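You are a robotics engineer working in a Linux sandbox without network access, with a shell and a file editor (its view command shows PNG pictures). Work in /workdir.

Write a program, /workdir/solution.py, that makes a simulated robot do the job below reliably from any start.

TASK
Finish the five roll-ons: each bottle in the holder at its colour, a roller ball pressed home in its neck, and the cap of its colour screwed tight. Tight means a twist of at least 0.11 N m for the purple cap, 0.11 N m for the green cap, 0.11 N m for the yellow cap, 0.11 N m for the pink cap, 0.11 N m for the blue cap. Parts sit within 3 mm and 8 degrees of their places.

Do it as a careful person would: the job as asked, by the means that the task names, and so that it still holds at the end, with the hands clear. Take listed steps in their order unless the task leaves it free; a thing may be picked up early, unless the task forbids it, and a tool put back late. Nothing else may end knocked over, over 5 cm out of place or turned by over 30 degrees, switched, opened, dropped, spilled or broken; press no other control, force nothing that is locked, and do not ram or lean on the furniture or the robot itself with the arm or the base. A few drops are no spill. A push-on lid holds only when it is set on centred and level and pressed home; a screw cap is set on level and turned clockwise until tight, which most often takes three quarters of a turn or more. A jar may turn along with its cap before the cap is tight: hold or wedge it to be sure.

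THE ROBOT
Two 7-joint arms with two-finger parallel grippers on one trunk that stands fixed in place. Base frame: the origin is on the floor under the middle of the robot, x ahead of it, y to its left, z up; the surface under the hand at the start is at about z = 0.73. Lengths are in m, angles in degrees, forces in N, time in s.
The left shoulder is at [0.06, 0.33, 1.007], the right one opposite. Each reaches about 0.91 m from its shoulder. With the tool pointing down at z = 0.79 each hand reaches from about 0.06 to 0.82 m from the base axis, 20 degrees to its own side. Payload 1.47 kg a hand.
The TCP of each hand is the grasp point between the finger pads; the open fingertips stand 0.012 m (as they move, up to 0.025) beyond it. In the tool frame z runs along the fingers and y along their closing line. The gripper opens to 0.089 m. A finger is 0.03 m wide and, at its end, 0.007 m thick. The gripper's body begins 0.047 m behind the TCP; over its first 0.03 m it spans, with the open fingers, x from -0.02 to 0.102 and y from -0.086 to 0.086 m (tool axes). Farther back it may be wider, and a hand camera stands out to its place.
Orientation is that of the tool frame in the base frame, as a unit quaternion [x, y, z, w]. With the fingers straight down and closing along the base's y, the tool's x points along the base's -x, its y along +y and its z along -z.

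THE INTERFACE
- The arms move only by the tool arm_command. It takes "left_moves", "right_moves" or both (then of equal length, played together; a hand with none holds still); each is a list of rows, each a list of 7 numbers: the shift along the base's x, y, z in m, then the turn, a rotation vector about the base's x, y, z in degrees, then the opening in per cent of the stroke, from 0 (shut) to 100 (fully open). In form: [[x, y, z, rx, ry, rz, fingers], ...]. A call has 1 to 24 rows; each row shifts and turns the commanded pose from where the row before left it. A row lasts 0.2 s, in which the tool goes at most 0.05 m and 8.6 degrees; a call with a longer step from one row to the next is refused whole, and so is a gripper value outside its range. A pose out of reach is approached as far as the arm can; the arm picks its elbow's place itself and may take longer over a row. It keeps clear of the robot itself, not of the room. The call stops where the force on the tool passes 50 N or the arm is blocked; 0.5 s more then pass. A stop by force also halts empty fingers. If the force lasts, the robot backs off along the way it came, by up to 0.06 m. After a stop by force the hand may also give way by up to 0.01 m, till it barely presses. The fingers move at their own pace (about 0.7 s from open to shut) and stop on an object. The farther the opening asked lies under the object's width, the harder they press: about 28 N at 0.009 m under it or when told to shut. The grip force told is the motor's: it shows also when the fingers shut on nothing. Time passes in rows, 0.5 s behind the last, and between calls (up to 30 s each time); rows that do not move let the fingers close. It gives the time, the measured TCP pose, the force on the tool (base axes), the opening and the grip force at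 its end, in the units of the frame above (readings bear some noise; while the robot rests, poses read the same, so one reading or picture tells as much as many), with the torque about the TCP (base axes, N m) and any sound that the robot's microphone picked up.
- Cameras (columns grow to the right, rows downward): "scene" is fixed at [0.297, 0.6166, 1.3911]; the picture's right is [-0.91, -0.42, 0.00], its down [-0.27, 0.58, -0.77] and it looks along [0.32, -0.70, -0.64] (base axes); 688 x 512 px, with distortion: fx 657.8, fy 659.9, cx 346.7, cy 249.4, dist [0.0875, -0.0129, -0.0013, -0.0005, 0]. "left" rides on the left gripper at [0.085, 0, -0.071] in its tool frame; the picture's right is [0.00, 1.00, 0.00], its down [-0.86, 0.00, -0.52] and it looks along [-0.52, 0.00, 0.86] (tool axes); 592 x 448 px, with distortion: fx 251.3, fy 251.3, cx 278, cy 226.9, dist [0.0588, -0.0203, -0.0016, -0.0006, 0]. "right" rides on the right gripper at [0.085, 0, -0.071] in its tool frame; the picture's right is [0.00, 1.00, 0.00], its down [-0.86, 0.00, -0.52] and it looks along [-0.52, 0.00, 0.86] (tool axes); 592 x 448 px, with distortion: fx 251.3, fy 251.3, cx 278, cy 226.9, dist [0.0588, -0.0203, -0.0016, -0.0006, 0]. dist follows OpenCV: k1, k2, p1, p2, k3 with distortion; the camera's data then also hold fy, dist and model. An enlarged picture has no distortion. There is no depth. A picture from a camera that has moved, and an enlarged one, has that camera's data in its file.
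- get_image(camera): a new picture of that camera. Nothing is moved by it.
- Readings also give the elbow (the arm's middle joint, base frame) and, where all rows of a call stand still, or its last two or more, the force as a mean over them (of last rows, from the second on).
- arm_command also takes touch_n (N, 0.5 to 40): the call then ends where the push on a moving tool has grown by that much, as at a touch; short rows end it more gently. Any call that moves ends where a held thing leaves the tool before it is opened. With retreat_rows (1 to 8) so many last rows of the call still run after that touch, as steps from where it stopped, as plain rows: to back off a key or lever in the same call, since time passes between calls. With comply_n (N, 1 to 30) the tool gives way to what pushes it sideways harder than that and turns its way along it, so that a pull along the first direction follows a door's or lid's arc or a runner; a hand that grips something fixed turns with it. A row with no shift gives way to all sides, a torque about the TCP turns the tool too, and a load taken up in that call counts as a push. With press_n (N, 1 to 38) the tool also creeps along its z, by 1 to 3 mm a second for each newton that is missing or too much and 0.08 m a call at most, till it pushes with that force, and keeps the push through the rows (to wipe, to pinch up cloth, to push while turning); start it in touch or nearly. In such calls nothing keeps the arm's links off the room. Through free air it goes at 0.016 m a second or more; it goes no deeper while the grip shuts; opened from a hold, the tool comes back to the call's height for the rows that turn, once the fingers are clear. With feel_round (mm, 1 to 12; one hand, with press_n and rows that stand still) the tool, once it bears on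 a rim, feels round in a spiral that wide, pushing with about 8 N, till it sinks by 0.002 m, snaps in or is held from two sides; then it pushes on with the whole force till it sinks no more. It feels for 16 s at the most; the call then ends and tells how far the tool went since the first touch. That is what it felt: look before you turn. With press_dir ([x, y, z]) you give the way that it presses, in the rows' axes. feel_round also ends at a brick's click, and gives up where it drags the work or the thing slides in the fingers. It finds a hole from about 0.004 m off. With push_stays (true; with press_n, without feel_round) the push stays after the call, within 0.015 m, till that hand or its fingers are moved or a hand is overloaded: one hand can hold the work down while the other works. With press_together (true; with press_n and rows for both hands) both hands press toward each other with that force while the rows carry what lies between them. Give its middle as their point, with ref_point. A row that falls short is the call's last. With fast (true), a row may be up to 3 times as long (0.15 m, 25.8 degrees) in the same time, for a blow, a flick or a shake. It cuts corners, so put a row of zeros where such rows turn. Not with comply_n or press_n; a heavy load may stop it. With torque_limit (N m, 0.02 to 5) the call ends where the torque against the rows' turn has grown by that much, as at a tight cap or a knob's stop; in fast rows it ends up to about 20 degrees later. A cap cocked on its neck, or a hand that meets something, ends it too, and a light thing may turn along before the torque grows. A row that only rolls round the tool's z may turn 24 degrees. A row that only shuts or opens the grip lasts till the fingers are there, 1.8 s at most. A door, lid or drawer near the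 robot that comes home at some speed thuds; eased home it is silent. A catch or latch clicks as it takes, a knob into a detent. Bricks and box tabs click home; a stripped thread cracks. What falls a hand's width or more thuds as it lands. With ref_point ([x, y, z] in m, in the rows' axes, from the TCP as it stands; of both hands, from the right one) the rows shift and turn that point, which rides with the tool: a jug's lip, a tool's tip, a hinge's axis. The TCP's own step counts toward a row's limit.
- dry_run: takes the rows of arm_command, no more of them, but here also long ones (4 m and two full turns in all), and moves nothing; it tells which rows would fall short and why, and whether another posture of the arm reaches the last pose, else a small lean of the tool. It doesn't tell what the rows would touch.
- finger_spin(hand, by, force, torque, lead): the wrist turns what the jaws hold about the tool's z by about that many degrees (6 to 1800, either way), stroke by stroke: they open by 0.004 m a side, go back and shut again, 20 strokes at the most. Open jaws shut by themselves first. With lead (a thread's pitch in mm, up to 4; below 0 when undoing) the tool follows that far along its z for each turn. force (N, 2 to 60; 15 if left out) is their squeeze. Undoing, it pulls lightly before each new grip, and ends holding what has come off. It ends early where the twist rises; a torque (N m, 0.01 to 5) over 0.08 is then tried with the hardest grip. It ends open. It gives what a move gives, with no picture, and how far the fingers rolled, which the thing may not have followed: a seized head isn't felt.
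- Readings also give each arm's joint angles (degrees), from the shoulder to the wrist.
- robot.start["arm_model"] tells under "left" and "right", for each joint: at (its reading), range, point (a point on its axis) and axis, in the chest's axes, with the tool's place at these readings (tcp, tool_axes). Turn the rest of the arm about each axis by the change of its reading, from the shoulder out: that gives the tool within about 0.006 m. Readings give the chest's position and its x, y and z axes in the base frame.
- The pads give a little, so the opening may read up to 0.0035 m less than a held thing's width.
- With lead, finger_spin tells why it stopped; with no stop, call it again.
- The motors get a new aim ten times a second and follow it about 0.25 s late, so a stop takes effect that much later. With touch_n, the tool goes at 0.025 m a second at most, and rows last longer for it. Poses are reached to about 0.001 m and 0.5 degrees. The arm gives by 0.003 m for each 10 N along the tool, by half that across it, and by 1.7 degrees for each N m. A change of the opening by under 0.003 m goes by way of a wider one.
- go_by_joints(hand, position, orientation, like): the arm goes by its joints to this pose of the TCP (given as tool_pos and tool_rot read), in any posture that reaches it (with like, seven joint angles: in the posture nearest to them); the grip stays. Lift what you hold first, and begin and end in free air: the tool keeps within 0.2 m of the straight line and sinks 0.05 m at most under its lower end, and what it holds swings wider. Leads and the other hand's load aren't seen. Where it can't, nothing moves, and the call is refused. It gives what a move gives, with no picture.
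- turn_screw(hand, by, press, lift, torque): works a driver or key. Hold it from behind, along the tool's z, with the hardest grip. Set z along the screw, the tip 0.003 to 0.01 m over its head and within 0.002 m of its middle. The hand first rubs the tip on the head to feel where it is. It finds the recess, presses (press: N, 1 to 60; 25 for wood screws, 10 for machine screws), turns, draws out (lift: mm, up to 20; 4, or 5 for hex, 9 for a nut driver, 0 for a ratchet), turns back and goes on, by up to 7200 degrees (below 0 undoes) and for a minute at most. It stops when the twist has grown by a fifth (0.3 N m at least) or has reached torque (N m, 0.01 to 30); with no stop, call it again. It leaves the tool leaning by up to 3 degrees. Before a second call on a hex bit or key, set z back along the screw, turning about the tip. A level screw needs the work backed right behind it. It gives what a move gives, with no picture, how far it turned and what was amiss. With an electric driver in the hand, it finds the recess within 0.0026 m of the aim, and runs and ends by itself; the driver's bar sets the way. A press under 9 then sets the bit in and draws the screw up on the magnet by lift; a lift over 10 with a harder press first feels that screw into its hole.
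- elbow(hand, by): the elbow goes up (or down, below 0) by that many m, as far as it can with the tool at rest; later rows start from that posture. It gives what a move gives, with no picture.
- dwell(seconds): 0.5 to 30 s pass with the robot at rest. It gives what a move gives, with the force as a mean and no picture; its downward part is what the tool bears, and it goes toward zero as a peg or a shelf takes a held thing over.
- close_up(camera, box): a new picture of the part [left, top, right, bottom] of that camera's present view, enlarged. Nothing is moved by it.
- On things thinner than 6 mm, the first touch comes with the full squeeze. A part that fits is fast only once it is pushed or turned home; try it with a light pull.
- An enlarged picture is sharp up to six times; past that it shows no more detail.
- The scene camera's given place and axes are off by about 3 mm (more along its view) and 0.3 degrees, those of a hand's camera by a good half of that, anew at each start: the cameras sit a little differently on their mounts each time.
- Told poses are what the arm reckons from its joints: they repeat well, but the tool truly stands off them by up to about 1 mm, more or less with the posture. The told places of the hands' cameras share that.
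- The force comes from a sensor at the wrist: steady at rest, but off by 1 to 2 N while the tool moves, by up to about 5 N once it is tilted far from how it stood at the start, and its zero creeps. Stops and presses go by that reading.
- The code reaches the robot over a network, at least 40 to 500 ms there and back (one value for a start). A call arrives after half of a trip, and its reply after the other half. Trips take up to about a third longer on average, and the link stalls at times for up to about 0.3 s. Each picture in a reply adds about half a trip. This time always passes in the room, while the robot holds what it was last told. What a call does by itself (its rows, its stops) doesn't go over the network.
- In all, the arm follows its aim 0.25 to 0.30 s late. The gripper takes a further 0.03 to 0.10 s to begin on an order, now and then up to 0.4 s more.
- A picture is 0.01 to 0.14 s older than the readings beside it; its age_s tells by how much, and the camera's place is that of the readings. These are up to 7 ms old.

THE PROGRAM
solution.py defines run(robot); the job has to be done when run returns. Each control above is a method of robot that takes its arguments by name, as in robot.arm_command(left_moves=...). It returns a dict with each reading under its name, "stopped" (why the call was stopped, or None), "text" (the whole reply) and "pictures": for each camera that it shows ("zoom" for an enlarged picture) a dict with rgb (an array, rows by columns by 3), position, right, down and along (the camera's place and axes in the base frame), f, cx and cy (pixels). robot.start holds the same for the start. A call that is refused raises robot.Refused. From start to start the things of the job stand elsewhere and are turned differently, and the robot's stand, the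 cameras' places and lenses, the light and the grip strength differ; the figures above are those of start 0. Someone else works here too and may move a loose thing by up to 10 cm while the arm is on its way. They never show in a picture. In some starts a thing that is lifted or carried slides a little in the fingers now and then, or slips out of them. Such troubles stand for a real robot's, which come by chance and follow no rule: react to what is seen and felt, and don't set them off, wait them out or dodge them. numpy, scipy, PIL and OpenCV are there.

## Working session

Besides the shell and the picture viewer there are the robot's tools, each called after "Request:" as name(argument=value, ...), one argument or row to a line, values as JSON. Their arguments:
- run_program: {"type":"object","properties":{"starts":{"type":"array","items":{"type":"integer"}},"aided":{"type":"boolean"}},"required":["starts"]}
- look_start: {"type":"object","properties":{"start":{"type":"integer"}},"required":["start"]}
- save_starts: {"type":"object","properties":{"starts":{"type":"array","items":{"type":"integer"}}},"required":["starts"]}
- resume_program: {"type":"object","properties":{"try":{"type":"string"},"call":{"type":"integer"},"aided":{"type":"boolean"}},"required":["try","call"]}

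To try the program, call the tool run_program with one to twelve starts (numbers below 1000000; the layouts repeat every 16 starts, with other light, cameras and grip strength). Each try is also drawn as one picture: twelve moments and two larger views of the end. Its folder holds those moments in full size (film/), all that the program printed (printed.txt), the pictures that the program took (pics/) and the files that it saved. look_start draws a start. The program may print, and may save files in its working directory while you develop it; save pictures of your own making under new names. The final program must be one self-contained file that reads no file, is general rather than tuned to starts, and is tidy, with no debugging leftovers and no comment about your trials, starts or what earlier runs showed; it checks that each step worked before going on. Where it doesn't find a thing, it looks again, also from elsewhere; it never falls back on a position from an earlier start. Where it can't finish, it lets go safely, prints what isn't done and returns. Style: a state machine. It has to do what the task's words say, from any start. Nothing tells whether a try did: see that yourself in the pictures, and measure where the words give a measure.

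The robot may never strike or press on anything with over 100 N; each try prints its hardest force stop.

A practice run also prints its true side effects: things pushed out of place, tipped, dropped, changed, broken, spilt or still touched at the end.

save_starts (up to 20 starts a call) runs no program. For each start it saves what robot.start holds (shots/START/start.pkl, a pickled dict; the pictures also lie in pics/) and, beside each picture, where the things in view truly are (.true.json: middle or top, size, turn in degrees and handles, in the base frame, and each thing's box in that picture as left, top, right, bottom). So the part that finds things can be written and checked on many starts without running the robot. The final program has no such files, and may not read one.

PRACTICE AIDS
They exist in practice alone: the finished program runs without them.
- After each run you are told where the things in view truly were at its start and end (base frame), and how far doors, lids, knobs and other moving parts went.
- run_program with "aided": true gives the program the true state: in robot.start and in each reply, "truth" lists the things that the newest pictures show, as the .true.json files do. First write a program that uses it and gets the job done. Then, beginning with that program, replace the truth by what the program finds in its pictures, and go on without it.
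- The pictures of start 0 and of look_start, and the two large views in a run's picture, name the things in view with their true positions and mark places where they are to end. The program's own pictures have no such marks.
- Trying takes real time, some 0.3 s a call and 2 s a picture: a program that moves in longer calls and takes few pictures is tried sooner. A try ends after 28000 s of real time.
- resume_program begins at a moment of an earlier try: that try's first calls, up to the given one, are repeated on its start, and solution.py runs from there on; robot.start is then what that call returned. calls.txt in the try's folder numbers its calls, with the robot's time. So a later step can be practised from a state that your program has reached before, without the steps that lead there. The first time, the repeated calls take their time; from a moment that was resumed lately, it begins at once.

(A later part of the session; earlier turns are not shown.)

```bash
cd /workdir && cat dev/s6_scene.py dev/s7_arm.py
```

```text
# ---------------------------------------------------------------------------- the scene

# Heights over a pocket's floor: of each part's base when it is home, and of what it passes on its way there.
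HOME = {"bottle": 0.0, "ball": 0.063, "cap": 0.0585}
RIM = {"bottle": 0.020, "ball": 0.072, "cap": 0.089}
LIKENESS = {"bottle": 0.35, "ball": 0.6, "cap": 0.6}  # above which a seated part counts as seen
CLOSE_MATCH = {"bottle": 0.3, "ball": 0.65, "cap": 0.55, "holder": 0.56}
GRIP_SPARES, RELEASE_SPARE = (0.015, 0.008), 0.010
DETOUR = 15  # the cost of setting a part down on the way


@dataclass
class Plan:
    """Who takes a part how, and where to: into a colour's pocket or, without one, onto the table."""
    cost: float
    hand: str
    part: Thing
    grip: Pose
    opening: float
    release: Pose
    colour: str = None


class Scene:
    """What is known to be where, and the ways to move it."""

    def __init__(self):
        self.holder = self.rack = None
        self.loose = []
        self.filled = dict.fromkeys(COLOURS, 0)  # how many parts each pocket has
        self.fast = set()  # (kind, colour) of the balls that are pressed home and the caps that are tight
        self.not_balls = []  # places of white things that proved to be something else
        self.barred = []  # hands and poses that did not work
        self.strangers = heights([])
        self.overhead = Room(self.strangers)

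    def seat(self, kind, colour):
        """The part as it is to sit at that colour."""
        return Thing(kind, None if kind == "ball" else colour, pocket(self.holder, colour) + UP * HOME[kind],
                     turn("z", self.holder.yaw), SUNK[kind])

    def stack(self, colour):
        return [self.seat(kind, colour) for kind in KINDS[:self.filled[colour]]]

    def seated(self, but=None):
        return [part for colour in COLOURS if colour != but for part in self.stack(colour)]

    @property
    def fixtures(self):
        return [thing for thing in (self.holder, self.rack) if thing]

    def room(self, part=None, colour=None):
        """The room that is left by everything but this part and this colour's stack."""
        things = self.fixtures + self.seated(but=colour) + [other for other in self.loose if other is not part]
        return Room(np.maximum(self.strangers, heights(things)))

    def restack(self, colour, count):
        self.filled[colour] = count
        self.fast -= {(kind, colour) for kind in KINDS[count:]}

    def survey(self, views):
        """Finds everything anew in these pictures of the whole table."""
        self.loose = []
        holder = best_fit(fit_together(self.sights(guess, views), on_floor(guess), (0.01, 0.006, 0.004))
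                          for guess in holder_guesses(views, self.holder))
        if holder.score < GOOD_MATCH["holder"]:
            raise Trouble("the holder is not to be seen")
        self.holder, self.rack = holder, find_rack(views)
        wanted = [(kind, None if kind == "ball" else colour)
                  for colour in COLOURS for kind in KINDS[self.filled[colour]:]]
        self.loose = find_parts(views, wanted, self.fixtures, self.seated(), self.not_balls)
        self.strangers = strangers(views, self.fixtures + self.seated() + self.loose)
        self.overhead = Room(self.strangers)

    def unblocked(self, thing, views, held=()):
        """The views without the parts that may stand before this one."""
        others = [other for other in self.seated() + self.loose if gap(other.middle, thing.middle) > 0.006]
        return [view.without([*held, *(other for other in others
                                       if view.depth(other.middle) < view.depth(thing.middle))]) for view in views]

    def refit(self, part, views):
        """The loose part as these close pictures show it."""
        views = self.unblocked(part, views)
        part = settle(part.kind, part.colour, part.middle[:2], views, self.fixtures)
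        return fit(part, views, on_floor(part), (0.0015, 0.001), sharp=True)

    def changed(self, view, point):
        """Whether the picture shows bare table where something near the point was last seen."""
        spots = [part.middle for part in self.loose] + [pocket(self.holder, colour) for colour in COLOURS]
        return any(gap(spot, point) < 0.17 and view.shows(spot) and bare(view, spot) for spot in spots)

    def block(self, spot):
        """Notes that something unknown stands at this spot."""
        near = np.hypot(*np.moveaxis(GRID - spot[:2], 2, 0)) < 0.03
        self.strangers[near] = np.maximum(self.strangers[near], TABLE + LENGTH["bottle"])

    def sights(self, holder, views, held=()):
        """The holder at this pose and the parts in it, each with its own unblocked views."""
        scene = copy.copy(self)
        scene.holder = holder
        sights = [(holder, [view.without([*held, *scene.seated(), *self.loose]) for view in views])]
        for colour in COLOURS:
            stack = scene.stack(colour)
            sights += [(part, scene.unblocked(part, views, [*held, *stack[index + 1:]]))
                       for index, part in enumerate(stack)
                       if part.kind == "bottle" or (part.kind == "cap" and ("cap", colour) in self.fast)]
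        return sights

    def refit_holder(self, views, held=()):
        """Fits the holder, with what is in it, to close pictures; the arm's readings may be a little off."""
        holder = standing("holder", self.holder.colour, self.holder.p, TABLE, self.holder.yaw)
        slack = [slide((1, 0, 0), 0.002), slide((0, 1, 0), 0.002), pivot(UP, 0.4)]
        moved = fit_together(self.sights(holder, views, held), on_floor(holder), (0.014, 0.01, 0.006, 0.004))
        stayed, moved = (fit_together(self.sights(guess, views, held), slack, (0.003, 0.002))
                         for guess in (holder, moved))
        holder = moved if moved.score > stayed.score + 0.04 else stayed
        holder = fit_together(self.sights(holder, views, held), [*slack, slide(UP, 0.0004)], (0.0015, 0.001), True)
        if holder.score < CLOSE_MATCH["holder"]:
            raise Trouble("the holder is not where it was")
        self.holder = holder

    def refit_seated(self, kind, colour, views, held=(), rise=0.0002):
        """The part in this colour's stack as close pictures show it; it may stand higher by about rise."""
        part = self.seat(kind, colour)
        views = self.unblocked(part, views, [*held, *self.stack(colour)[KINDS.index(kind) + 1:]])
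        freedoms = [slide((1, 0, 0), 0.0006), slide((0, 1, 0), 0.0006), slide(UP, rise)]
        freedoms += [pivot(UP, 2)] * (kind == "bottle")
        part = best_fit(fit(part.at(part.p + UP * start), views, freedoms, (0.004, 0.002)) for start in (0, rise))
        return fit(part, views, freedoms, (0.0015, 0.001), sharp=True)

    def count(self, colour, views):
        """How many parts close pictures show in this colour's stack."""
        parts = [self.seat(kind, colour) for kind in KINDS]
        bottle, ball, cap = (likeness(part, self.unblocked(part, views)) > LIKENESS[part.kind] for part in parts)
        return 0 if not bottle else 3 if cap else 2 if ball else 1

    def allowed(self, hand, pose):
        return not any(hand == who and pose.near(barred, 0.02, 20) for who, barred in self.barred)

    def easiest(self, room, hand, poses, kind, *spares):
        return room.easiest(hand, [pose for pose in poses if self.allowed(hand, pose)], WIDTH[kind], *spares)

    def plans(self, parts, colours):
        """Ways to bring one of these parts home, or at least nearer to that."""
        rooms = cache(lambda colour: self.room(colour=colour))
        deliveries, plans = {}, []
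        for part in parts:
            room = self.room(part)
            if not part.upright:
                plans += self.righting_plans(part, room)
                continue
            for hand, tilt in itertools.product(HANDS, TILTS):
                cost, grip, opening = self.easiest(room, hand, upright_grips(part, tilt), part.kind, *GRIP_SPARES)
                for colour in colours if grip else ():
                    if part.colour in (None, colour):
                        if (hand, tilt, colour) not in deliveries:
                            seat = self.seat(part.kind, colour)
                            poses = [placing(grip.take(part), seat.p, yaw, tilt) for yaw in grip_yaws(seat)]
                            deliveries[hand, tilt, colour] = self.easiest(rooms(colour), hand, poses, part.kind,
                                                                          RELEASE_SPARE)
                        more, release, _ = deliveries[hand, tilt, colour]
                        plans.append(Plan(cost + more + tilt / 20, hand, part, grip, opening, release, colour))
        return [plan for plan in plans if np.isfinite(plan.cost)]

    def relay_plans(self, part):
        """Ways to set an upright part down on a free spot between the hands."""
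        room, plans = self.room(part), []
        spots = [spot for spot in room.free_spots() if gap(spot, part.middle) > 0.06]
        for hand, tilt in itertools.product(HANDS, TILTS):
            cost, grip, opening = self.easiest(room, hand, upright_grips(part, tilt), part.kind, *GRIP_SPARES)
            for spot in spots if grip else ():
                poses = [placing(grip.take(part), spot, yaw, tilt) for yaw in range(0, 360, 30)]
                more, release, _ = self.easiest(room, hand, poses, part.kind, RELEASE_SPARE)
                plans.append(Plan(DETOUR + cost + more + tilt / 20 + 20 * gap(spot, (0.5, 0)),
                                  hand, part, grip, opening, release))
        return [plan for plan in plans if np.isfinite(plan.cost)]

    def righting_plans(self, part, room):
        """Ways to stand a lying part up, or to lay it where that can be done."""
        spots, plans = room.free_spots(), []
        for hand in HANDS:
            held = righting_grip(part).take(part)
            poses = [placing(held, spot, yaw, standing_tilt(held)) for spot in spots for yaw in range(0, 360, 15)]
            standing_cost, stand, _ = self.easiest(room, hand, poses, part.kind, RELEASE_SPARE)
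            cost, grip, opening = self.easiest(room, hand, [righting_grip(part)], part.kind, *GRIP_SPARES)
            plans.append(Plan(DETOUR + cost + standing_cost, hand, part, grip, opening, stand))

            poses = [placing(held, spot, yaw, RIGHTING_TILT[part.kind]) for spot in spots for yaw in range(0, 360, 15)]
            later_cost, later, _ = self.easiest(room, hand, poses, part.kind, GRIP_SPARES[0])
            for mover in HANDS if later else ():
                laid = later.hold(held)
                for grip in moving_grips(part):
                    cost, grip, opening = self.easiest(room, mover, [grip], part.kind, *GRIP_SPARES)
                    if grip:
                        poses = [placing(grip.take(part), np.r_[laid.middle[:2], TABLE],
                                         grip.yaw + laid.yaw - part.yaw, grip.tilt)]
                        more, release, _ = self.easiest(room, mover, poses, part.kind, RELEASE_SPARE)
                        plans.append(Plan(DETOUR + 4 + cost + more + abs(grip.tilt) / 20 + later_cost + standing_cost,
                                          mover, part, grip, opening, release))
        return [plan for plan in plans if np.isfinite(plan.cost)]

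    def over(self, colour, arm):
        """Hand and pose for working straight down on this colour's stack, if possible near the arm's pose."""
        top = self.seat("cap", colour).world((0, 0, GRIP_AT["cap"]))
        options = [(hand, pinching(top, yaw, 0, WIDTH["cap"])) for hand in HANDS for yaw in range(0, 360, 10)]
        return min(options, key=lambda option: strain(option[0], option[1].cruising(0.04)) + strain(*option)
                   + (option[0] != arm.hand) + abs(wrap(option[1].yaw - arm.pose.yaw)) / 200
                   + 100 * (not self.allowed(*option)))


# ---------------------------------------------------------------------------- the arms

class Arm:
    """One arm with its gripper and its camera. Moves start from the measured pose."""

    def __init__(self, robot, hand):
        self.robot, self.hand = robot, hand
        self.lens = robot.start["pictures"][hand]
        self.camera_at, self.calibrated = CAMERA_AT, False
        self.table_rgb = None
        self.opening = STROKE
        self.held = None  # the part in the fingers, in the tool frame
        self.read(robot.start)

    def read(self, reply):
        def reading(name):
            return reply[f"{self.hand}_{name}"]

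        p = np.array(reading("tool_pos"), float)
        self.R = Rotation.from_quat(reading("tool_rot")).as_matrix()
        wound = heading(p - SHOULDER[self.hand]) + SIDE[self.hand] * reading("joint angles")[6]
        yaw = wound + wrap(heading(self.R[:, 1]) + 90 - wound)
        along = self.R[:, 2] @ turn("z", yaw)
        self.pose = Pose(p, yaw, heading((-along[2], along[0])))
        self.width, self.swivel = reading("grip_width"), reading("joint angles")[2]
        self.stopped, self.text = reply["stopped"], reply["text"]
        return self.stopped

    @property
    def load(self):
        """The held part, if there is one, in the base frame."""
        return [self.held.at(self.R @ self.held.p + self.pose.p, self.R @ self.held.R)] if self.held else []

    def holds(self, kind):
        return -0.0045 < self.width - WIDTH[kind] < 0.0035

    def row(self, shift=(0, 0, 0), spin=(0, 0, 0)):
        return [*map(float, shift), *map(float, spin), float(100 * self.opening / STROKE)]

    def rows(self, poses, step, turn_step=8.2):
        rows, last, R = [], self.pose, self.R
        for end in poses:
            for pose in last.steps(end, step, turn_step):
                spin = np.degrees(Rotation.from_matrix(pose.R @ R.T).as_rotvec())
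                spin *= min(1, 1.04 * turn_step / max(np.linalg.norm(spin), 1e-9))
                rows.append(self.row(pose.p - last.p, spin))
                last, R = pose, Rotation.from_rotvec(spin, degrees=True).as_matrix() @ R
        return rows

    def play(self, rows, **options):
        """Runs the rows; gives the reason if they were stopped."""
        for first in range(0, len(rows), 24):
            moves = {f"{self.hand}_moves": rows[first:first + 24]}
            if self.read(self.robot.arm_command(**moves, **options)):
                break
        return self.stopped

    def move(self, *poses, step=0.045):
        """Moves through free air, and ends at rest."""
        rows = self.rows(poses, step)
        for _ in range(3):
            if self.play(rows + [self.row()] * 2):
                raise Trouble(f"the {self.hand} arm was stopped on its way: {self.stopped}")
            if self.pose.near(poses[-1], 0.002, 1.5):
                return
            self.raise_elbow()
            rows = self.rows(poses[-1:], step)
        raise OutOfReach(f"the {self.hand} arm does not get to its place")

    def raise_elbow(self):
        """Keeps the elbow up; left alone, it drifts outward till a joint is at its limit."""
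        if not -20 < self.swivel < 35:
            self.read(self.robot.elbow(hand=self.hand, by=0.1))

    def creep(self, *poses, touch, step=0.005):
        """Goes through the poses till the push grows by that force; tells whether it did."""
        step = max(step, np.linalg.norm(poses[-1].p - self.pose.p) / (24 - len(poses)))
        if self.play(self.rows(poses, step), touch_n=touch):
            return True
        if np.linalg.norm(self.pose.p - poses[-1].p) > 0.004 and "out of reach" in self.text:
            raise OutOfReach(f"the {self.hand} arm does not get down to its place")
        return False

    def grip(self, opening):
        self.opening = opening
        self.play([self.row()] * 2)

    def spin(self, by, **options):
        """Turns what is between the fingers; gives how far they rolled."""
        self.read(self.robot.finger_spin(hand=self.hand, by=by, **options))
        rolled = re.search(r"fingers rolled: *(-?[\d.]+)", self.text)
        return abs(float(rolled.group(1))) if rolled else 0.0

    def view(self, picture, masked=True):
        R = np.array([picture[name] for name in ("right", "down", "along")]).T @ CAMERA_AXES
        view = View(picture, self.pose.p + R @ self.camera_at, self.table_rgb)
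        if masked:
            pieces = finger_pieces(self.width) + BODY_PIECES[:1]
            view.hide([piece @ R.T + self.pose.p for piece in pieces], view.focal[0] * 0.015)
        return view

    def look(self):
        return self.view(self.robot.get_image(camera=self.hand)["pictures"][self.hand])

    def zoom(self, point, radius, masked=True):
        """An enlarged picture that shows that far around the point."""
        seen = CAMERA_AXES @ ((point - self.pose.p) @ self.R - self.camera_at)
        size = np.array(self.lens["rgb"].shape[1::-1])
        half = np.clip(self.lens["f"] * radius / max(seen[2], 0.05), 38, size[1] / 2 - 2) * size / size[1]
        middle = self.lens["f"] * seen[:2] / max(seen[2], 0.05) + (self.lens["cx"], self.lens["cy"])
        middle = np.clip(middle, half, size - half)
        corners = [int(value) for value in (*(middle - half), *(middle + half))]
        return self.view(self.robot.close_up(camera=self.hand, box=corners)["pictures"]["zoom"], masked)

    def examine(self, point, radius):
        """A wide and an enlarged picture, taken at rest."""
        self.read(self.robot.dwell(seconds=0.5))
        return [self.look(), self.zoom(point, radius)]

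    def calibrate(self):
        """Finds the camera's true place on the hand, from the open fingers seen against the table."""
        self.grip(STROKE)
        self.table_rgb = table_colour([self.look()])
        view = self.zoom(self.pose.p, 0.047, masked=False)
        error, score = camera_error(view, self.pose.p, view.axes.T @ CAMERA_AXES)
        if score > 0.65:
            self.camera_at, self.calibrated = CAMERA_AT + error, True

    def refit_held(self, views):
        """Finds how the part sits in the fingers now; it may have slid down, or even swung."""
        (part,), closing = self.load, self.R[:, 1]
        if part.kind == "ball":  # too little of it shows between the fingers
            return

        def fitted(spread, swing):
            freedoms = [slide(UP, 0.004), slide(np.cross(closing, UP), spread), slide(closing, 0.0002),
                        pivot(closing, swing)]
            rough = best_fit(fit(part.at(part.p - UP * sag), views, freedoms, (0.005, 0.003, 0.002))
                             for sag in (0, 0.006))
            return fit(rough, views, freedoms, (0.0015, 0.001), sharp=True)

        slid, swung = fitted(0.0002, 0.5), fitted(0.003, 10)
        part = swung if swung.score > slid.score + 0.06 else slid
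        if part.score > GOOD_MATCH[part.kind]:
            self.held = part.at((part.p - self.pose.p) @ self.R, self.R.T @ part.R)
```

```bash
cd /workdir && cat dev/s8_job.py dev/devlog.py
```

```text
# ---------------------------------------------------------------------------- the job

SURVEY = ((0.46, 0.34, 10), (0.68, 0.34, 22), (0.68, 0.11, 22), (0.46, 0.11, 10))  # x, y to its side, tilt
ELSEWHERE = ((0, 0), (-0.05, 0.06), (-0.03, -0.07))  # shifts for looking again
PUSH = {"bottle": 6, "ball": 20, "cap": 5}  # the force that tells that a part has gone in
# Heights over a part's home: where it meets the rim if it is off its line, and where it bears if it has gone in.
CATCHES_AT = {"bottle": 0.020, "ball": 0.009, "cap": 0.015}
BEARS_BETWEEN = {"bottle": (-0.006, 0.006), "ball": (-0.005, 0.0065), "cap": (0.0, 0.0095)}
NUDGE = {"bottle": 0.0025, "ball": 0.0018, "cap": 0.0012}  # the step of feeling for the way in
NUDGES = ((0, 0), (-1, 0), (1, 0), (0, 1), (0, -1), (-1.2, 1.2), (1.2, -1.2), (-1.2, -1.2), (1.2, 1.2))
PROUD = 0.0025  # a part that stands higher than this is not home
PRESS_FORCE = 30
TWIST, THREAD_PITCH = 0.2, 2.5
PARK = (0.3, 0.45, 1.0)  # x, y to its side, z
PARK_JOINTS = [0, -22, 0, 136, 0, 66, 0]
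PATIENCE = 10  # setbacks with one roll-on before it is given up


class Job:
    """The state machine. Each state is a method that does one step and returns the next state."""

    def __init__(self, robot):
        self.robot = robot
        self.arms = {hand: Arm(robot, hand) for hand in HANDS}
        self.arm = self.arms["right"]  # the one at work; the other is parked
        self.scene = Scene()
        self.plan = None
        self.goal = None  # the pose that the arm last set out for
        self.colour = None  # of the roll-on being worked on
        self.top = None  # its top part, as last seen
        self.unchecked = []  # colours whose stacks are to be looked at
        self.inspected = False
        self.setbacks = Counter()
        self.surveys = 0
        self.stale = 0  # surveys in a row that were made for a change in the surroundings

    def run(self):
        state = self.survey
        while state:
            try:
                state = state()
            except (Trouble, self.robot.Refused) as trouble:
                print(f"{state.__name__}: {trouble}")
                if isinstance(trouble, OutOfReach):
                    self.scene.barred.append((self.arm.hand, self.goal))
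                self.setbacks[self.colour] += 1
                hopeless = self.setbacks[None] > PATIENCE or self.setbacks.total() > 4 * PATIENCE
                state = None if state == self.finish else self.finish if hopeless else self.recover
        self.report()

    def report(self):
        scene, finished = self.scene, 0
        for colour in COLOURS:
            faults = [f"no {kind}" for kind in KINDS[scene.filled[colour]:]]
            faults += [f"the {kind} is loose" for kind in KINDS[1:scene.filled[colour]]
                       if (kind, colour) not in scene.fast]
            if faults:
                print(f"Not done: the {colour} roll-on ({', '.join(faults)}).")
            finished += not faults
        print(f"{finished} of {len(COLOURS)} roll-ons are finished.")

    # ---- moving about

    def raised(self, pose):
        """The pose, lifted to travelling height if it is lower."""
        held = self.arm.held
        cruising = pose.cruising(WIDTH[held.kind] if held else self.arm.opening, held)
        return max(pose, cruising, key=lambda option: option.p[2])

    def rise(self):
        above = self.raised(self.arm.pose)
        if above.p[2] > self.arm.pose.p[2] + 0.002:
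            self.arm.move(above, step=0.02)

    def travel(self, goal):
        """Goes over the parts to the pose, drawing back from tall things where it must."""
        arm, self.goal = self.arm, goal
        self.rise()
        arm.raise_elbow()
        goal, paths = self.raised(goal.unwound(arm.hand)), []
        for back in (0, 0.06, 0.12, 0.2):
            shift = np.array([-back, 0, back / 3])
            stops = [arm.pose, *([arm.pose.shifted(shift), goal.shifted(shift)] if back else []), goal]
            path = [self.raised(pose) for start, end in itertools.pairwise(stops)
                    for pose in start.steps(end, 0.035)]
            paths.append((min(self.scene.overhead.clearance(pose, 0.05) for pose in path) - back / 50, path))
            if paths[-1][0] > 0.005:
                break
        arm.move(*max(paths, key=lambda option: option[0])[1])
        arm.raise_elbow()

    def park(self):
        arm = self.arm
        place = np.array(PARK) * (1, SIDE[arm.hand], 1)
        try:
            self.travel(Pose(place, 0, 0))
        except OutOfReach:
            arm.read(self.robot.go_by_joints(hand=arm.hand, position=place.tolist(), orientation=[1, 0, 0, 0],
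                                             like=PARK_JOINTS))

    def use(self, hand):
        if hand != self.arm.hand:
            self.park()
            self.arm = self.arms[hand]

    def let_go(self):
        arm = self.arm
        arm.grip(round(WIDTH[arm.held.kind] + RELEASE_SPARE, 4))
        arm.held = None

    def mind_load(self):
        if not self.arm.holds(self.arm.held.kind):
            raise Trouble(f"the {self.arm.held} is no longer in the fingers")

    def take_hold(self, part):
        """Shuts the fingers on the part between them and lifts it."""
        arm, opening = self.arm, max(self.arm.opening, WIDTH[part.kind] + RELEASE_SPARE)
        arm.grip(0)
        if not arm.holds(part.kind):
            arm.grip(opening)
            raise Trouble(f"the fingers did not shut on the {part}")
        arm.held = arm.pose.take(part)
        arm.held.p[1] -= arm.held.middle[1]
        arm.held.sunk = 0.0
        self.rise()
        self.mind_load()

    def straddle(self):
        """Brings the open fingers down around the top part of the stack."""
        arm, kind = self.arm, self.top.kind
        grip = pinching(self.top.world((0, 0, GRIP_AT[kind])), arm.pose.yaw, 0, WIDTH[kind])
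        arm.opening = 0.04
        arm.move(self.raised(grip))
        if arm.creep(grip, touch=5):
            raise Trouble(f"the fingers touched something on their way to the {self.top}")

    def review(self, *colours):
        self.unchecked += [colour for colour in colours if colour not in self.unchecked]

    # ---- states

    def survey(self):
        """Looks over the whole table with both hands."""
        shift = ELSEWHERE[self.surveys % len(ELSEWHERE)]
        self.surveys += 1
        views = []
        for hand in sorted(HANDS, key=lambda hand: (hand == self.arm.hand) == (self.surveys == 1)):
            self.use(hand)
            arm, own = self.arm, []
            for x, y, tilt in SURVEY:
                self.travel(Pose(np.array([x + shift[0], (y + shift[1]) * SIDE[hand], 1.0]), 0, tilt))
                if not arm.calibrated:
                    arm.calibrate()
                if arm.opening:
                    arm.grip(0)
                own.append(arm.look())
            arm.table_rgb = table_colour(own)
            for view in own:
                view.table_rgb = arm.table_rgb
            views += own
        self.scene.survey(views)
        return self.choose

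    def choose(self):
        """Picks the next step: all the bottles first, then the balls, then the caps."""
        scene = self.scene
        alive = [colour for colour in COLOURS if self.setbacks[colour] < PATIENCE]
        self.unchecked = [colour for colour in self.unchecked if colour in alive]
        if self.unchecked:
            self.colour = self.unchecked[0]
            return self.check
        level = min((scene.filled[colour] for colour in alive), default=len(KINDS))
        if level == len(KINDS):
            return self.finish if self.inspected else self.inspect
        colours = [colour for colour in alive if scene.filled[colour] == level]
        parts = [part for part in scene.loose if part.kind == KINDS[level] and part.colour in (None, *colours)]
        self.colour = colours[0]
        if not parts:
            self.setbacks[self.colour] += 1
            self.review(*colours)
            del scene.not_balls[:-1]
            raise Trouble(f"no {KINDS[level]} for the {self.colour} roll-on is to be seen")
        plans = scene.plans(parts, colours)
        if not plans:
            neighbours = [other for other in scene.loose
                          if any(gap(other.middle, part.middle) < 0.07 for part in parts)]
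            plans = [plan for part in neighbours if part.upright for plan in scene.relay_plans(part)]
            self.setbacks[self.colour] += 1
        if not plans:
            scene.barred.clear()
            raise Trouble(f"there is no way to take the {parts[0]}")
        self.plan = min(plans, key=lambda plan: plan.cost + 0.5 * (plan.hand != self.arm.hand))
        self.colour = self.plan.colour or self.plan.part.colour or self.colour
        return self.approach

    def approach(self):
        """Goes over the part and looks at it closely."""
        scene, plan = self.scene, self.plan
        self.use(plan.hand)
        arm = self.arm
        arm.opening = plan.opening
        self.travel(plan.grip)
        views = arm.examine(plan.part.middle, LENGTH[plan.part.kind] / 2 + 0.02)
        part = scene.refit(plan.part, views)
        if part.score < CLOSE_MATCH[part.kind] or (part.kind == "ball" and not shiny_top(part, views[1])):
            if part.kind == "ball" and not bare(views[0], plan.part.middle):
                scene.not_balls.append(plan.part.middle)
            raise Trouble(f"the {part} is not where it was")
        scene.loose[scene.loose.index(plan.part)] = part
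        if self.stale < 2 and scene.changed(views[0], part.middle):
            self.stale += 1
            return self.survey
        self.stale = 0

        grips = upright_grips(part, plan.grip.tilt) if part.upright else [righting_grip(part), *moving_grips(part)]
        grips = [grip for grip in grips if grip.near(plan.grip, 0.012, 14)]
        grip = min(grips, key=lambda grip: np.linalg.norm(grip.p - plan.grip.p), default=None)
        if grip is None or scene.room(part).clearance(grip, WIDTH[part.kind], plan.opening) < 0:
            self.setbacks[self.colour] += 0.5
            return self.choose
        plan.part, plan.grip = part, grip.unwound(arm.hand)
        return self.grasp

    def grasp(self):
        """Comes down around the part, shuts the fingers and lifts it."""
        arm, plan = self.arm, self.plan
        arm.move(self.raised(plan.grip))
        if arm.creep(plan.grip, touch=5):
            self.scene.barred.append((arm.hand, plan.grip))
            raise Trouble(f"the fingers touched something on their way to the {plan.part}")
        self.scene.loose.remove(plan.part)
        self.take_hold(plan.part)
        return self.carry

    def carry(self):
        self.travel(self.plan.release)
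        self.mind_load()
        return self.align if self.plan.colour else self.set_down

    def align(self):
        """Brings the part just over its seat, looking at both till they are in line."""
        arm, scene, colour = self.arm, self.scene, self.colour
        kind = arm.held.kind
        for _ in range(5):
            seat = scene.seat(kind, colour)
            rim = seat.p + UP * (RIM[kind] - HOME[kind])
            views = arm.examine((rim + arm.load[0].middle) / 2, np.linalg.norm(rim - arm.load[0].middle) / 2 + 0.02)
            self.mind_load()
            arm.refit_held(views)
            scene.refit_holder(views, arm.load)
            seat = scene.seat(kind, colour)
            if kind != "bottle":
                seat.p[:2] = scene.refit_seated(KINDS[KINDS.index(kind) - 1], colour, views, arm.load).p[:2]
            yaw = arm.pose.yaw + (wrap(seat.yaw - arm.pose.yaw, 90) if kind == "bottle" else 0)
            self.plan.release = placing(arm.held, seat.p, yaw, self.tilt())
            ready = self.plan.release.shifted(UP * (RIM[kind] - HOME[kind] + 0.02))
            in_line = gap(ready.p, arm.pose.p) < 0.002 and ready.near(arm.pose, 0.02, 6)
            if in_line:
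                return self.seat
            arm.move(Pose(np.r_[ready.p[:2], max(ready.p[2], arm.pose.p[2])], ready.yaw, ready.tilt), ready, step=0.02)
        raise Trouble(f"the {arm.held} does not come in line with its seat")

    def tilt(self):
        """The tool's tilt that has the held part upright; small errors are left to the part."""
        tilt = standing_tilt(self.arm.held)
        return tilt if abs(tilt - self.arm.pose.tilt) > 2.5 else self.arm.pose.tilt

    def seat(self):
        """Lowers the part till it bears, feels around if that is on a rim, and lets it go once it is in."""
        arm, colour, kind = self.arm, self.colour, self.arm.held.kind
        self.review(colour)
        for nudge in NUDGES:
            home = self.plan.release.shifted(turn("z", arm.pose.yaw)[:, :2] @ nudge * NUDGE[kind])
            above = home.shifted(UP * (CATCHES_AT[kind] + 0.005))
            arm.move(above.shifted(UP * max(arm.pose.p[2] - above.p[2], 0)))
            if not arm.creep(above, touch=5):
                arm.creep(above.shifted(-UP * 0.003), home.shifted(-UP * (0.007 + PUSH[kind] / 1000)),
                          touch=PUSH[kind], step=0.001)
            self.mind_load()
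            height, snapped = arm.pose.p[2] - home.p[2], kind == "ball" and "snap" in arm.text
            if height < BEARS_BETWEEN[kind][0]:
                break
            if snapped or height < BEARS_BETWEEN[kind][1]:
                self.let_go()
                self.scene.filled[colour] += 1
                if snapped:
                    self.scene.fast.add((kind, colour))
                self.rise()
                return self.choose
        raise Trouble(f"the {arm.held} does not go in")

    def set_down(self):
        """Sets the held part on a bare spot of the table, upright if it was taken for that."""
        arm = self.arm
        place = np.r_[self.plan.release.hold(arm.held).middle[:2], TABLE]
        views = arm.examine(arm.load[0].middle, LENGTH[arm.held.kind] / 2 + 0.015)
        self.mind_load()
        if not bare(views[0].without(arm.load), place, 0.015):
            self.scene.block(place)
            raise Trouble(f"the spot for the {arm.held} is taken")
        arm.refit_held(views)
        down = placing(arm.held, place, arm.pose.yaw, arm.pose.tilt if arm.load[0].lying else self.tilt())
        arm.move(self.raised(down))
        if not arm.creep(down.shifted(UP * 0.008), touch=5):
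            arm.creep(down.shifted(-UP * 0.008), touch=3, step=0.0007)
        part = arm.load[0]
        self.let_go()
        self.scene.loose.append(resting(part.kind, part.colour, part.middle, TABLE, part.yaw,
                                        LYING_PITCH[part.kind] if part.lying else 0))
        self.rise()
        return self.choose

    def check(self):
        """Looks at a stack and sees what its top part still needs."""
        scene, colour = self.scene, self.colour
        kind = KINDS[max(scene.filled[colour] - 1, 0)]
        hand, pose = scene.over(colour, self.arm)
        self.use(hand)
        self.arm.opening = 0.04
        self.travel(pose)
        views = self.arm.examine(scene.seat(kind, colour).middle, LENGTH[kind] / 2 + 0.02)
        scene.refit_holder(views)
        count, expected = scene.count(colour, views), scene.filled[colour]
        if count != expected:
            scene.restack(colour, count)
            raise Trouble(f"the {colour} stack has {count} parts, not {expected}")
        if count:
            self.top = scene.refit_seated(kind, colour, views, rise=0.005)
            proud = self.top.p[2] - scene.seat(kind, colour).p[2] > PROUD
            if kind != "bottle" and (kind, colour) not in scene.fast:
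                return self.press if kind == "ball" else self.screw
            if kind != "ball" and proud:
                self.setbacks[colour] += 1
                return self.press if kind == "bottle" else self.retake
        self.unchecked.remove(colour)
        return self.choose

    def press(self):
        """Pushes the top part home with the shut fingertips, and feels whether it got there."""
        arm, scene, kind = self.arm, self.scene, self.top.kind
        top = np.r_[self.top.p[:2], scene.seat(kind, self.colour).p[2] + LENGTH[kind]]
        home = pinching(top, arm.pose.yaw, 0, 0)
        arm.grip(0)
        arm.move(self.raised(home))
        arm.creep(home.shifted(UP * 0.01), touch=5)
        arm.creep(home.shifted(-UP * 0.035), touch=PRESS_FORCE, step=0.001)
        height = arm.pose.p[2] - home.p[2]
        self.rise()
        if abs(height) > PROUD:
            self.setbacks[self.colour] += 1
            return self.retake if height > 0 else self.choose
        if kind == "ball":
            scene.fast.add((kind, self.colour))
        return self.choose

    def screw(self):
        """Turns the cap till the twist has risen well above what is asked."""
        self.straddle()
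        for _ in range(2):
            self.arm.spin(1080, force=15, torque=TWIST, lead=THREAD_PITCH)
            if self.arm.stopped:
                break
        tight = "rose to the torque" in (self.arm.stopped or "")
        self.rise()
        if not tight:
            self.setbacks[self.colour] += 1
            return self.retake
        self.scene.fast.add(("cap", self.colour))
        return self.check

    def retake(self):
        """Takes off a top part that will not go home, so as to set it on afresh."""
        arm, scene, top = self.arm, self.scene, self.top
        self.straddle()
        if top.kind == "cap":
            scene.fast.discard(("cap", self.colour))
            start = arm.pose.p
            arm.spin(-1080, force=30, lead=-THREAD_PITCH)
            top = top.at(top.p + arm.pose.p - start)
        self.plan = Plan(0, arm.hand, top, arm.pose, arm.opening, arm.pose, self.colour)
        self.take_hold(top)
        scene.restack(self.colour, KINDS.index(top.kind))
        return self.align

    def inspect(self):
        """Has every roll-on looked at once more."""
        self.inspected = True
        self.review(*COLOURS)
        return self.choose

    def empty_hand(self):
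        """Sets a held part down on a free spot. One that was lost may have fallen into its seat."""
        arm = self.arm
        if arm.held and not arm.holds(arm.held.kind):
            arm.held = None
            self.review(self.colour)
        if arm.held:
            room = self.scene.room()
            poses = [placing(arm.held, spot, yaw, arm.pose.tilt)
                     for spot in room.free_spots() for yaw in range(0, 360, 30)]
            release = self.scene.easiest(room, arm.hand, poses, arm.held.kind, RELEASE_SPARE)[1]
            self.plan.release = release or self.plan.grip
            self.travel(self.plan.release)
            self.set_down()

    def recover(self):
        self.empty_hand()
        self.rise()
        return self.survey

    def finish(self):
        """Lets go of what is held, if need be right below, and takes the hands clear."""
        arm = self.arm
        try:
            self.empty_hand()
        except Trouble:
            if arm.held:
                arm.creep(Pose(np.r_[arm.pose.p[:2], TABLE], arm.pose.yaw, arm.pose.tilt), touch=4)
                self.let_go()
        self.park()


def run(robot):
    Job(robot).run()


# ======================================================================= development only
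import pickle, time, traceback, builtins
np.set_printoptions(precision=4, suppress=True, linewidth=200)
_D = dict(truth=None, t=0.0, n=0, log=None)


def LOG(*a):
    print(f"[{_D['n']:4d} {_D['t']:6.1f}]", *a, file=_D['log'], flush=True)


class Tape:
    def __init__(s, robot):
        s.r, s.start, s.Refused = robot, robot.start, robot.Refused
        s.f = open('tape.pkl', 'wb')
        s.dump('start', {}, robot.start)

    def dump(s, name, kw, o):
        d = dict(o)
        if d.get('pictures'):
            d['pictures'] = {k: {**v, 'rgb': cv2.imencode('.png', np.asarray(v['rgb']))[1]} for k, v in d['pictures'].items()}
        pickle.dump((name, kw, d), s.f); s.f.flush()
        if o.get('truth'): _D['truth'] = o['truth']
        _D['t'] = o.get('t', _D['t'])

    def __getattr__(s, name):
        def call(**kw):
            o = getattr(s.r, name)(**kw)
            _D['n'] += 1
            s.dump(name, kw, o)
            extra = [l for l in o['text'].split('\n') if l.startswith(('heard', 'fingers', 'strokes'))]
            if name in ('elbow', 'go_by_joints'): LOG('    ', name, o[kw['hand'] + '_joint angles'])
            if o.get('stopped') or extra or 'touch_n' in kw:
                h = kw.get('hand') or ('left' if 'left_moves' in kw else 'right')
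                LOG('   ', name, kw.get('touch_n', ''), (o.get('stopped') or '')[:90], extra, o.get(h + '_tool_pos'), o.get(h + '_force'), o.get(h + '_grip_width'))
            return o
        return call


def VS(th):
    s = f"{th} {th.middle} yaw {th.yaw:.0f} tilt {np.degrees(np.arccos(np.clip(th.axis[2], -1, 1))):.1f} score {th.score:.2f}" if th.kind != 'holder' else f"holder {th.p} yaw {th.yaw:.1f} score {th.score:.2f}"
    if _D['truth']:
        name = 'bottle holder' if th.kind == 'holder' else str(th)
        c = th.middle + (UP * 0.016 if th.kind == 'holder' else 0)
        T = [t for t in _D['truth'] if t['name'] == name]
        if T:
            t = min(T, key=lambda t: np.linalg.norm(np.array(t['centre']) - c))
            s += f" | err {np.round((c - t['centre']) * 1000, 1)} true yaw {t['yaw']:.0f} tilt {t['tilt']}"
    return s


def _wrap(cls, name, after):
    f = getattr(cls, name)
    def g(self, *a, **k):
        r = f(self, *a, **k)
        after(self, r, *a)
        return r
    g.__name__ = name
    setattr(cls, name, g)


def _state(name):
    f = getattr(Job, name)
    def g(self):
        if name != 'choose': LOG(name.upper(), self.colour, self.arm.hand)
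        try:
            r = f(self)
        except Exception as e:
            LOG('  !!', type(e).__name__, e)
            raise
        if name == 'choose' and r == self.approach:
            p = self.plan
            LOG(f"PLAN {p.part} {p.hand} cost {p.cost:.1f} grip {p.grip.p} {p.grip.yaw:.0f}/{p.grip.tilt:.0f} open {p.opening} -> {p.colour} {p.release.p} {p.release.yaw:.0f}/{p.release.tilt:.0f}")
        return r
    g.__name__ = name
    setattr(Job, name, g)


for _n in 'survey choose approach grasp carry align seat set_down check press screw retake inspect recover finish'.split():
    _state(_n)
_wrap(Scene, 'survey', lambda s, r, *a: [LOG('    ', VS(t)) for t in [s.holder] + s.loose])
_wrap(Scene, 'refit', lambda s, r, *a: LOG('    refit', VS(r)))
_wrap(Scene, 'refit_holder', lambda s, r, *a: LOG('    ', VS(s.holder)))
_wrap(Scene, 'refit_seated', lambda s, r, *a: LOG('    seated', VS(r), 'off', np.round((r.p - s.seat(a[0], a[1]).p) * 1000, 1)))
_wrap(Arm, 'refit_held', lambda s, r, *a: LOG('    held', VS(s.load[0]), 'in hand', np.round(s.held.middle * 1000, 1), 'w', s.width))
_wrap(Scene, 'count', lambda s, r, c, v: LOG('    count', r, [round(float(likeness(s.seat(k, c), s.unblocked(s.seat(k, c), v))), 2) for k in KINDS]))
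_wrap(Arm, 'calibrate', lambda s, r: LOG('    camera', s.hand, s.calibrated, np.round((s.camera_at - CAMERA_AT) * 1000, 1)))
_let_go = Job.let_go
def _lg(self):
    LOG('    let go', np.round((self.arm.pose.p - self.plan.release.p) * 1000, 1), 'w', self.arm.width)
    _let_go(self)
Job.let_go = _lg


def run(robot):
    _D['log'] = open('dev.txt', 'w')
    t0 = time.process_time()
    try:
        Job(Tape(robot)).run()
    except Exception:
        traceback.print_exc(); LOG(traceback.format_exc())
    LOG('END cpu', round(time.process_time() - t0))
```

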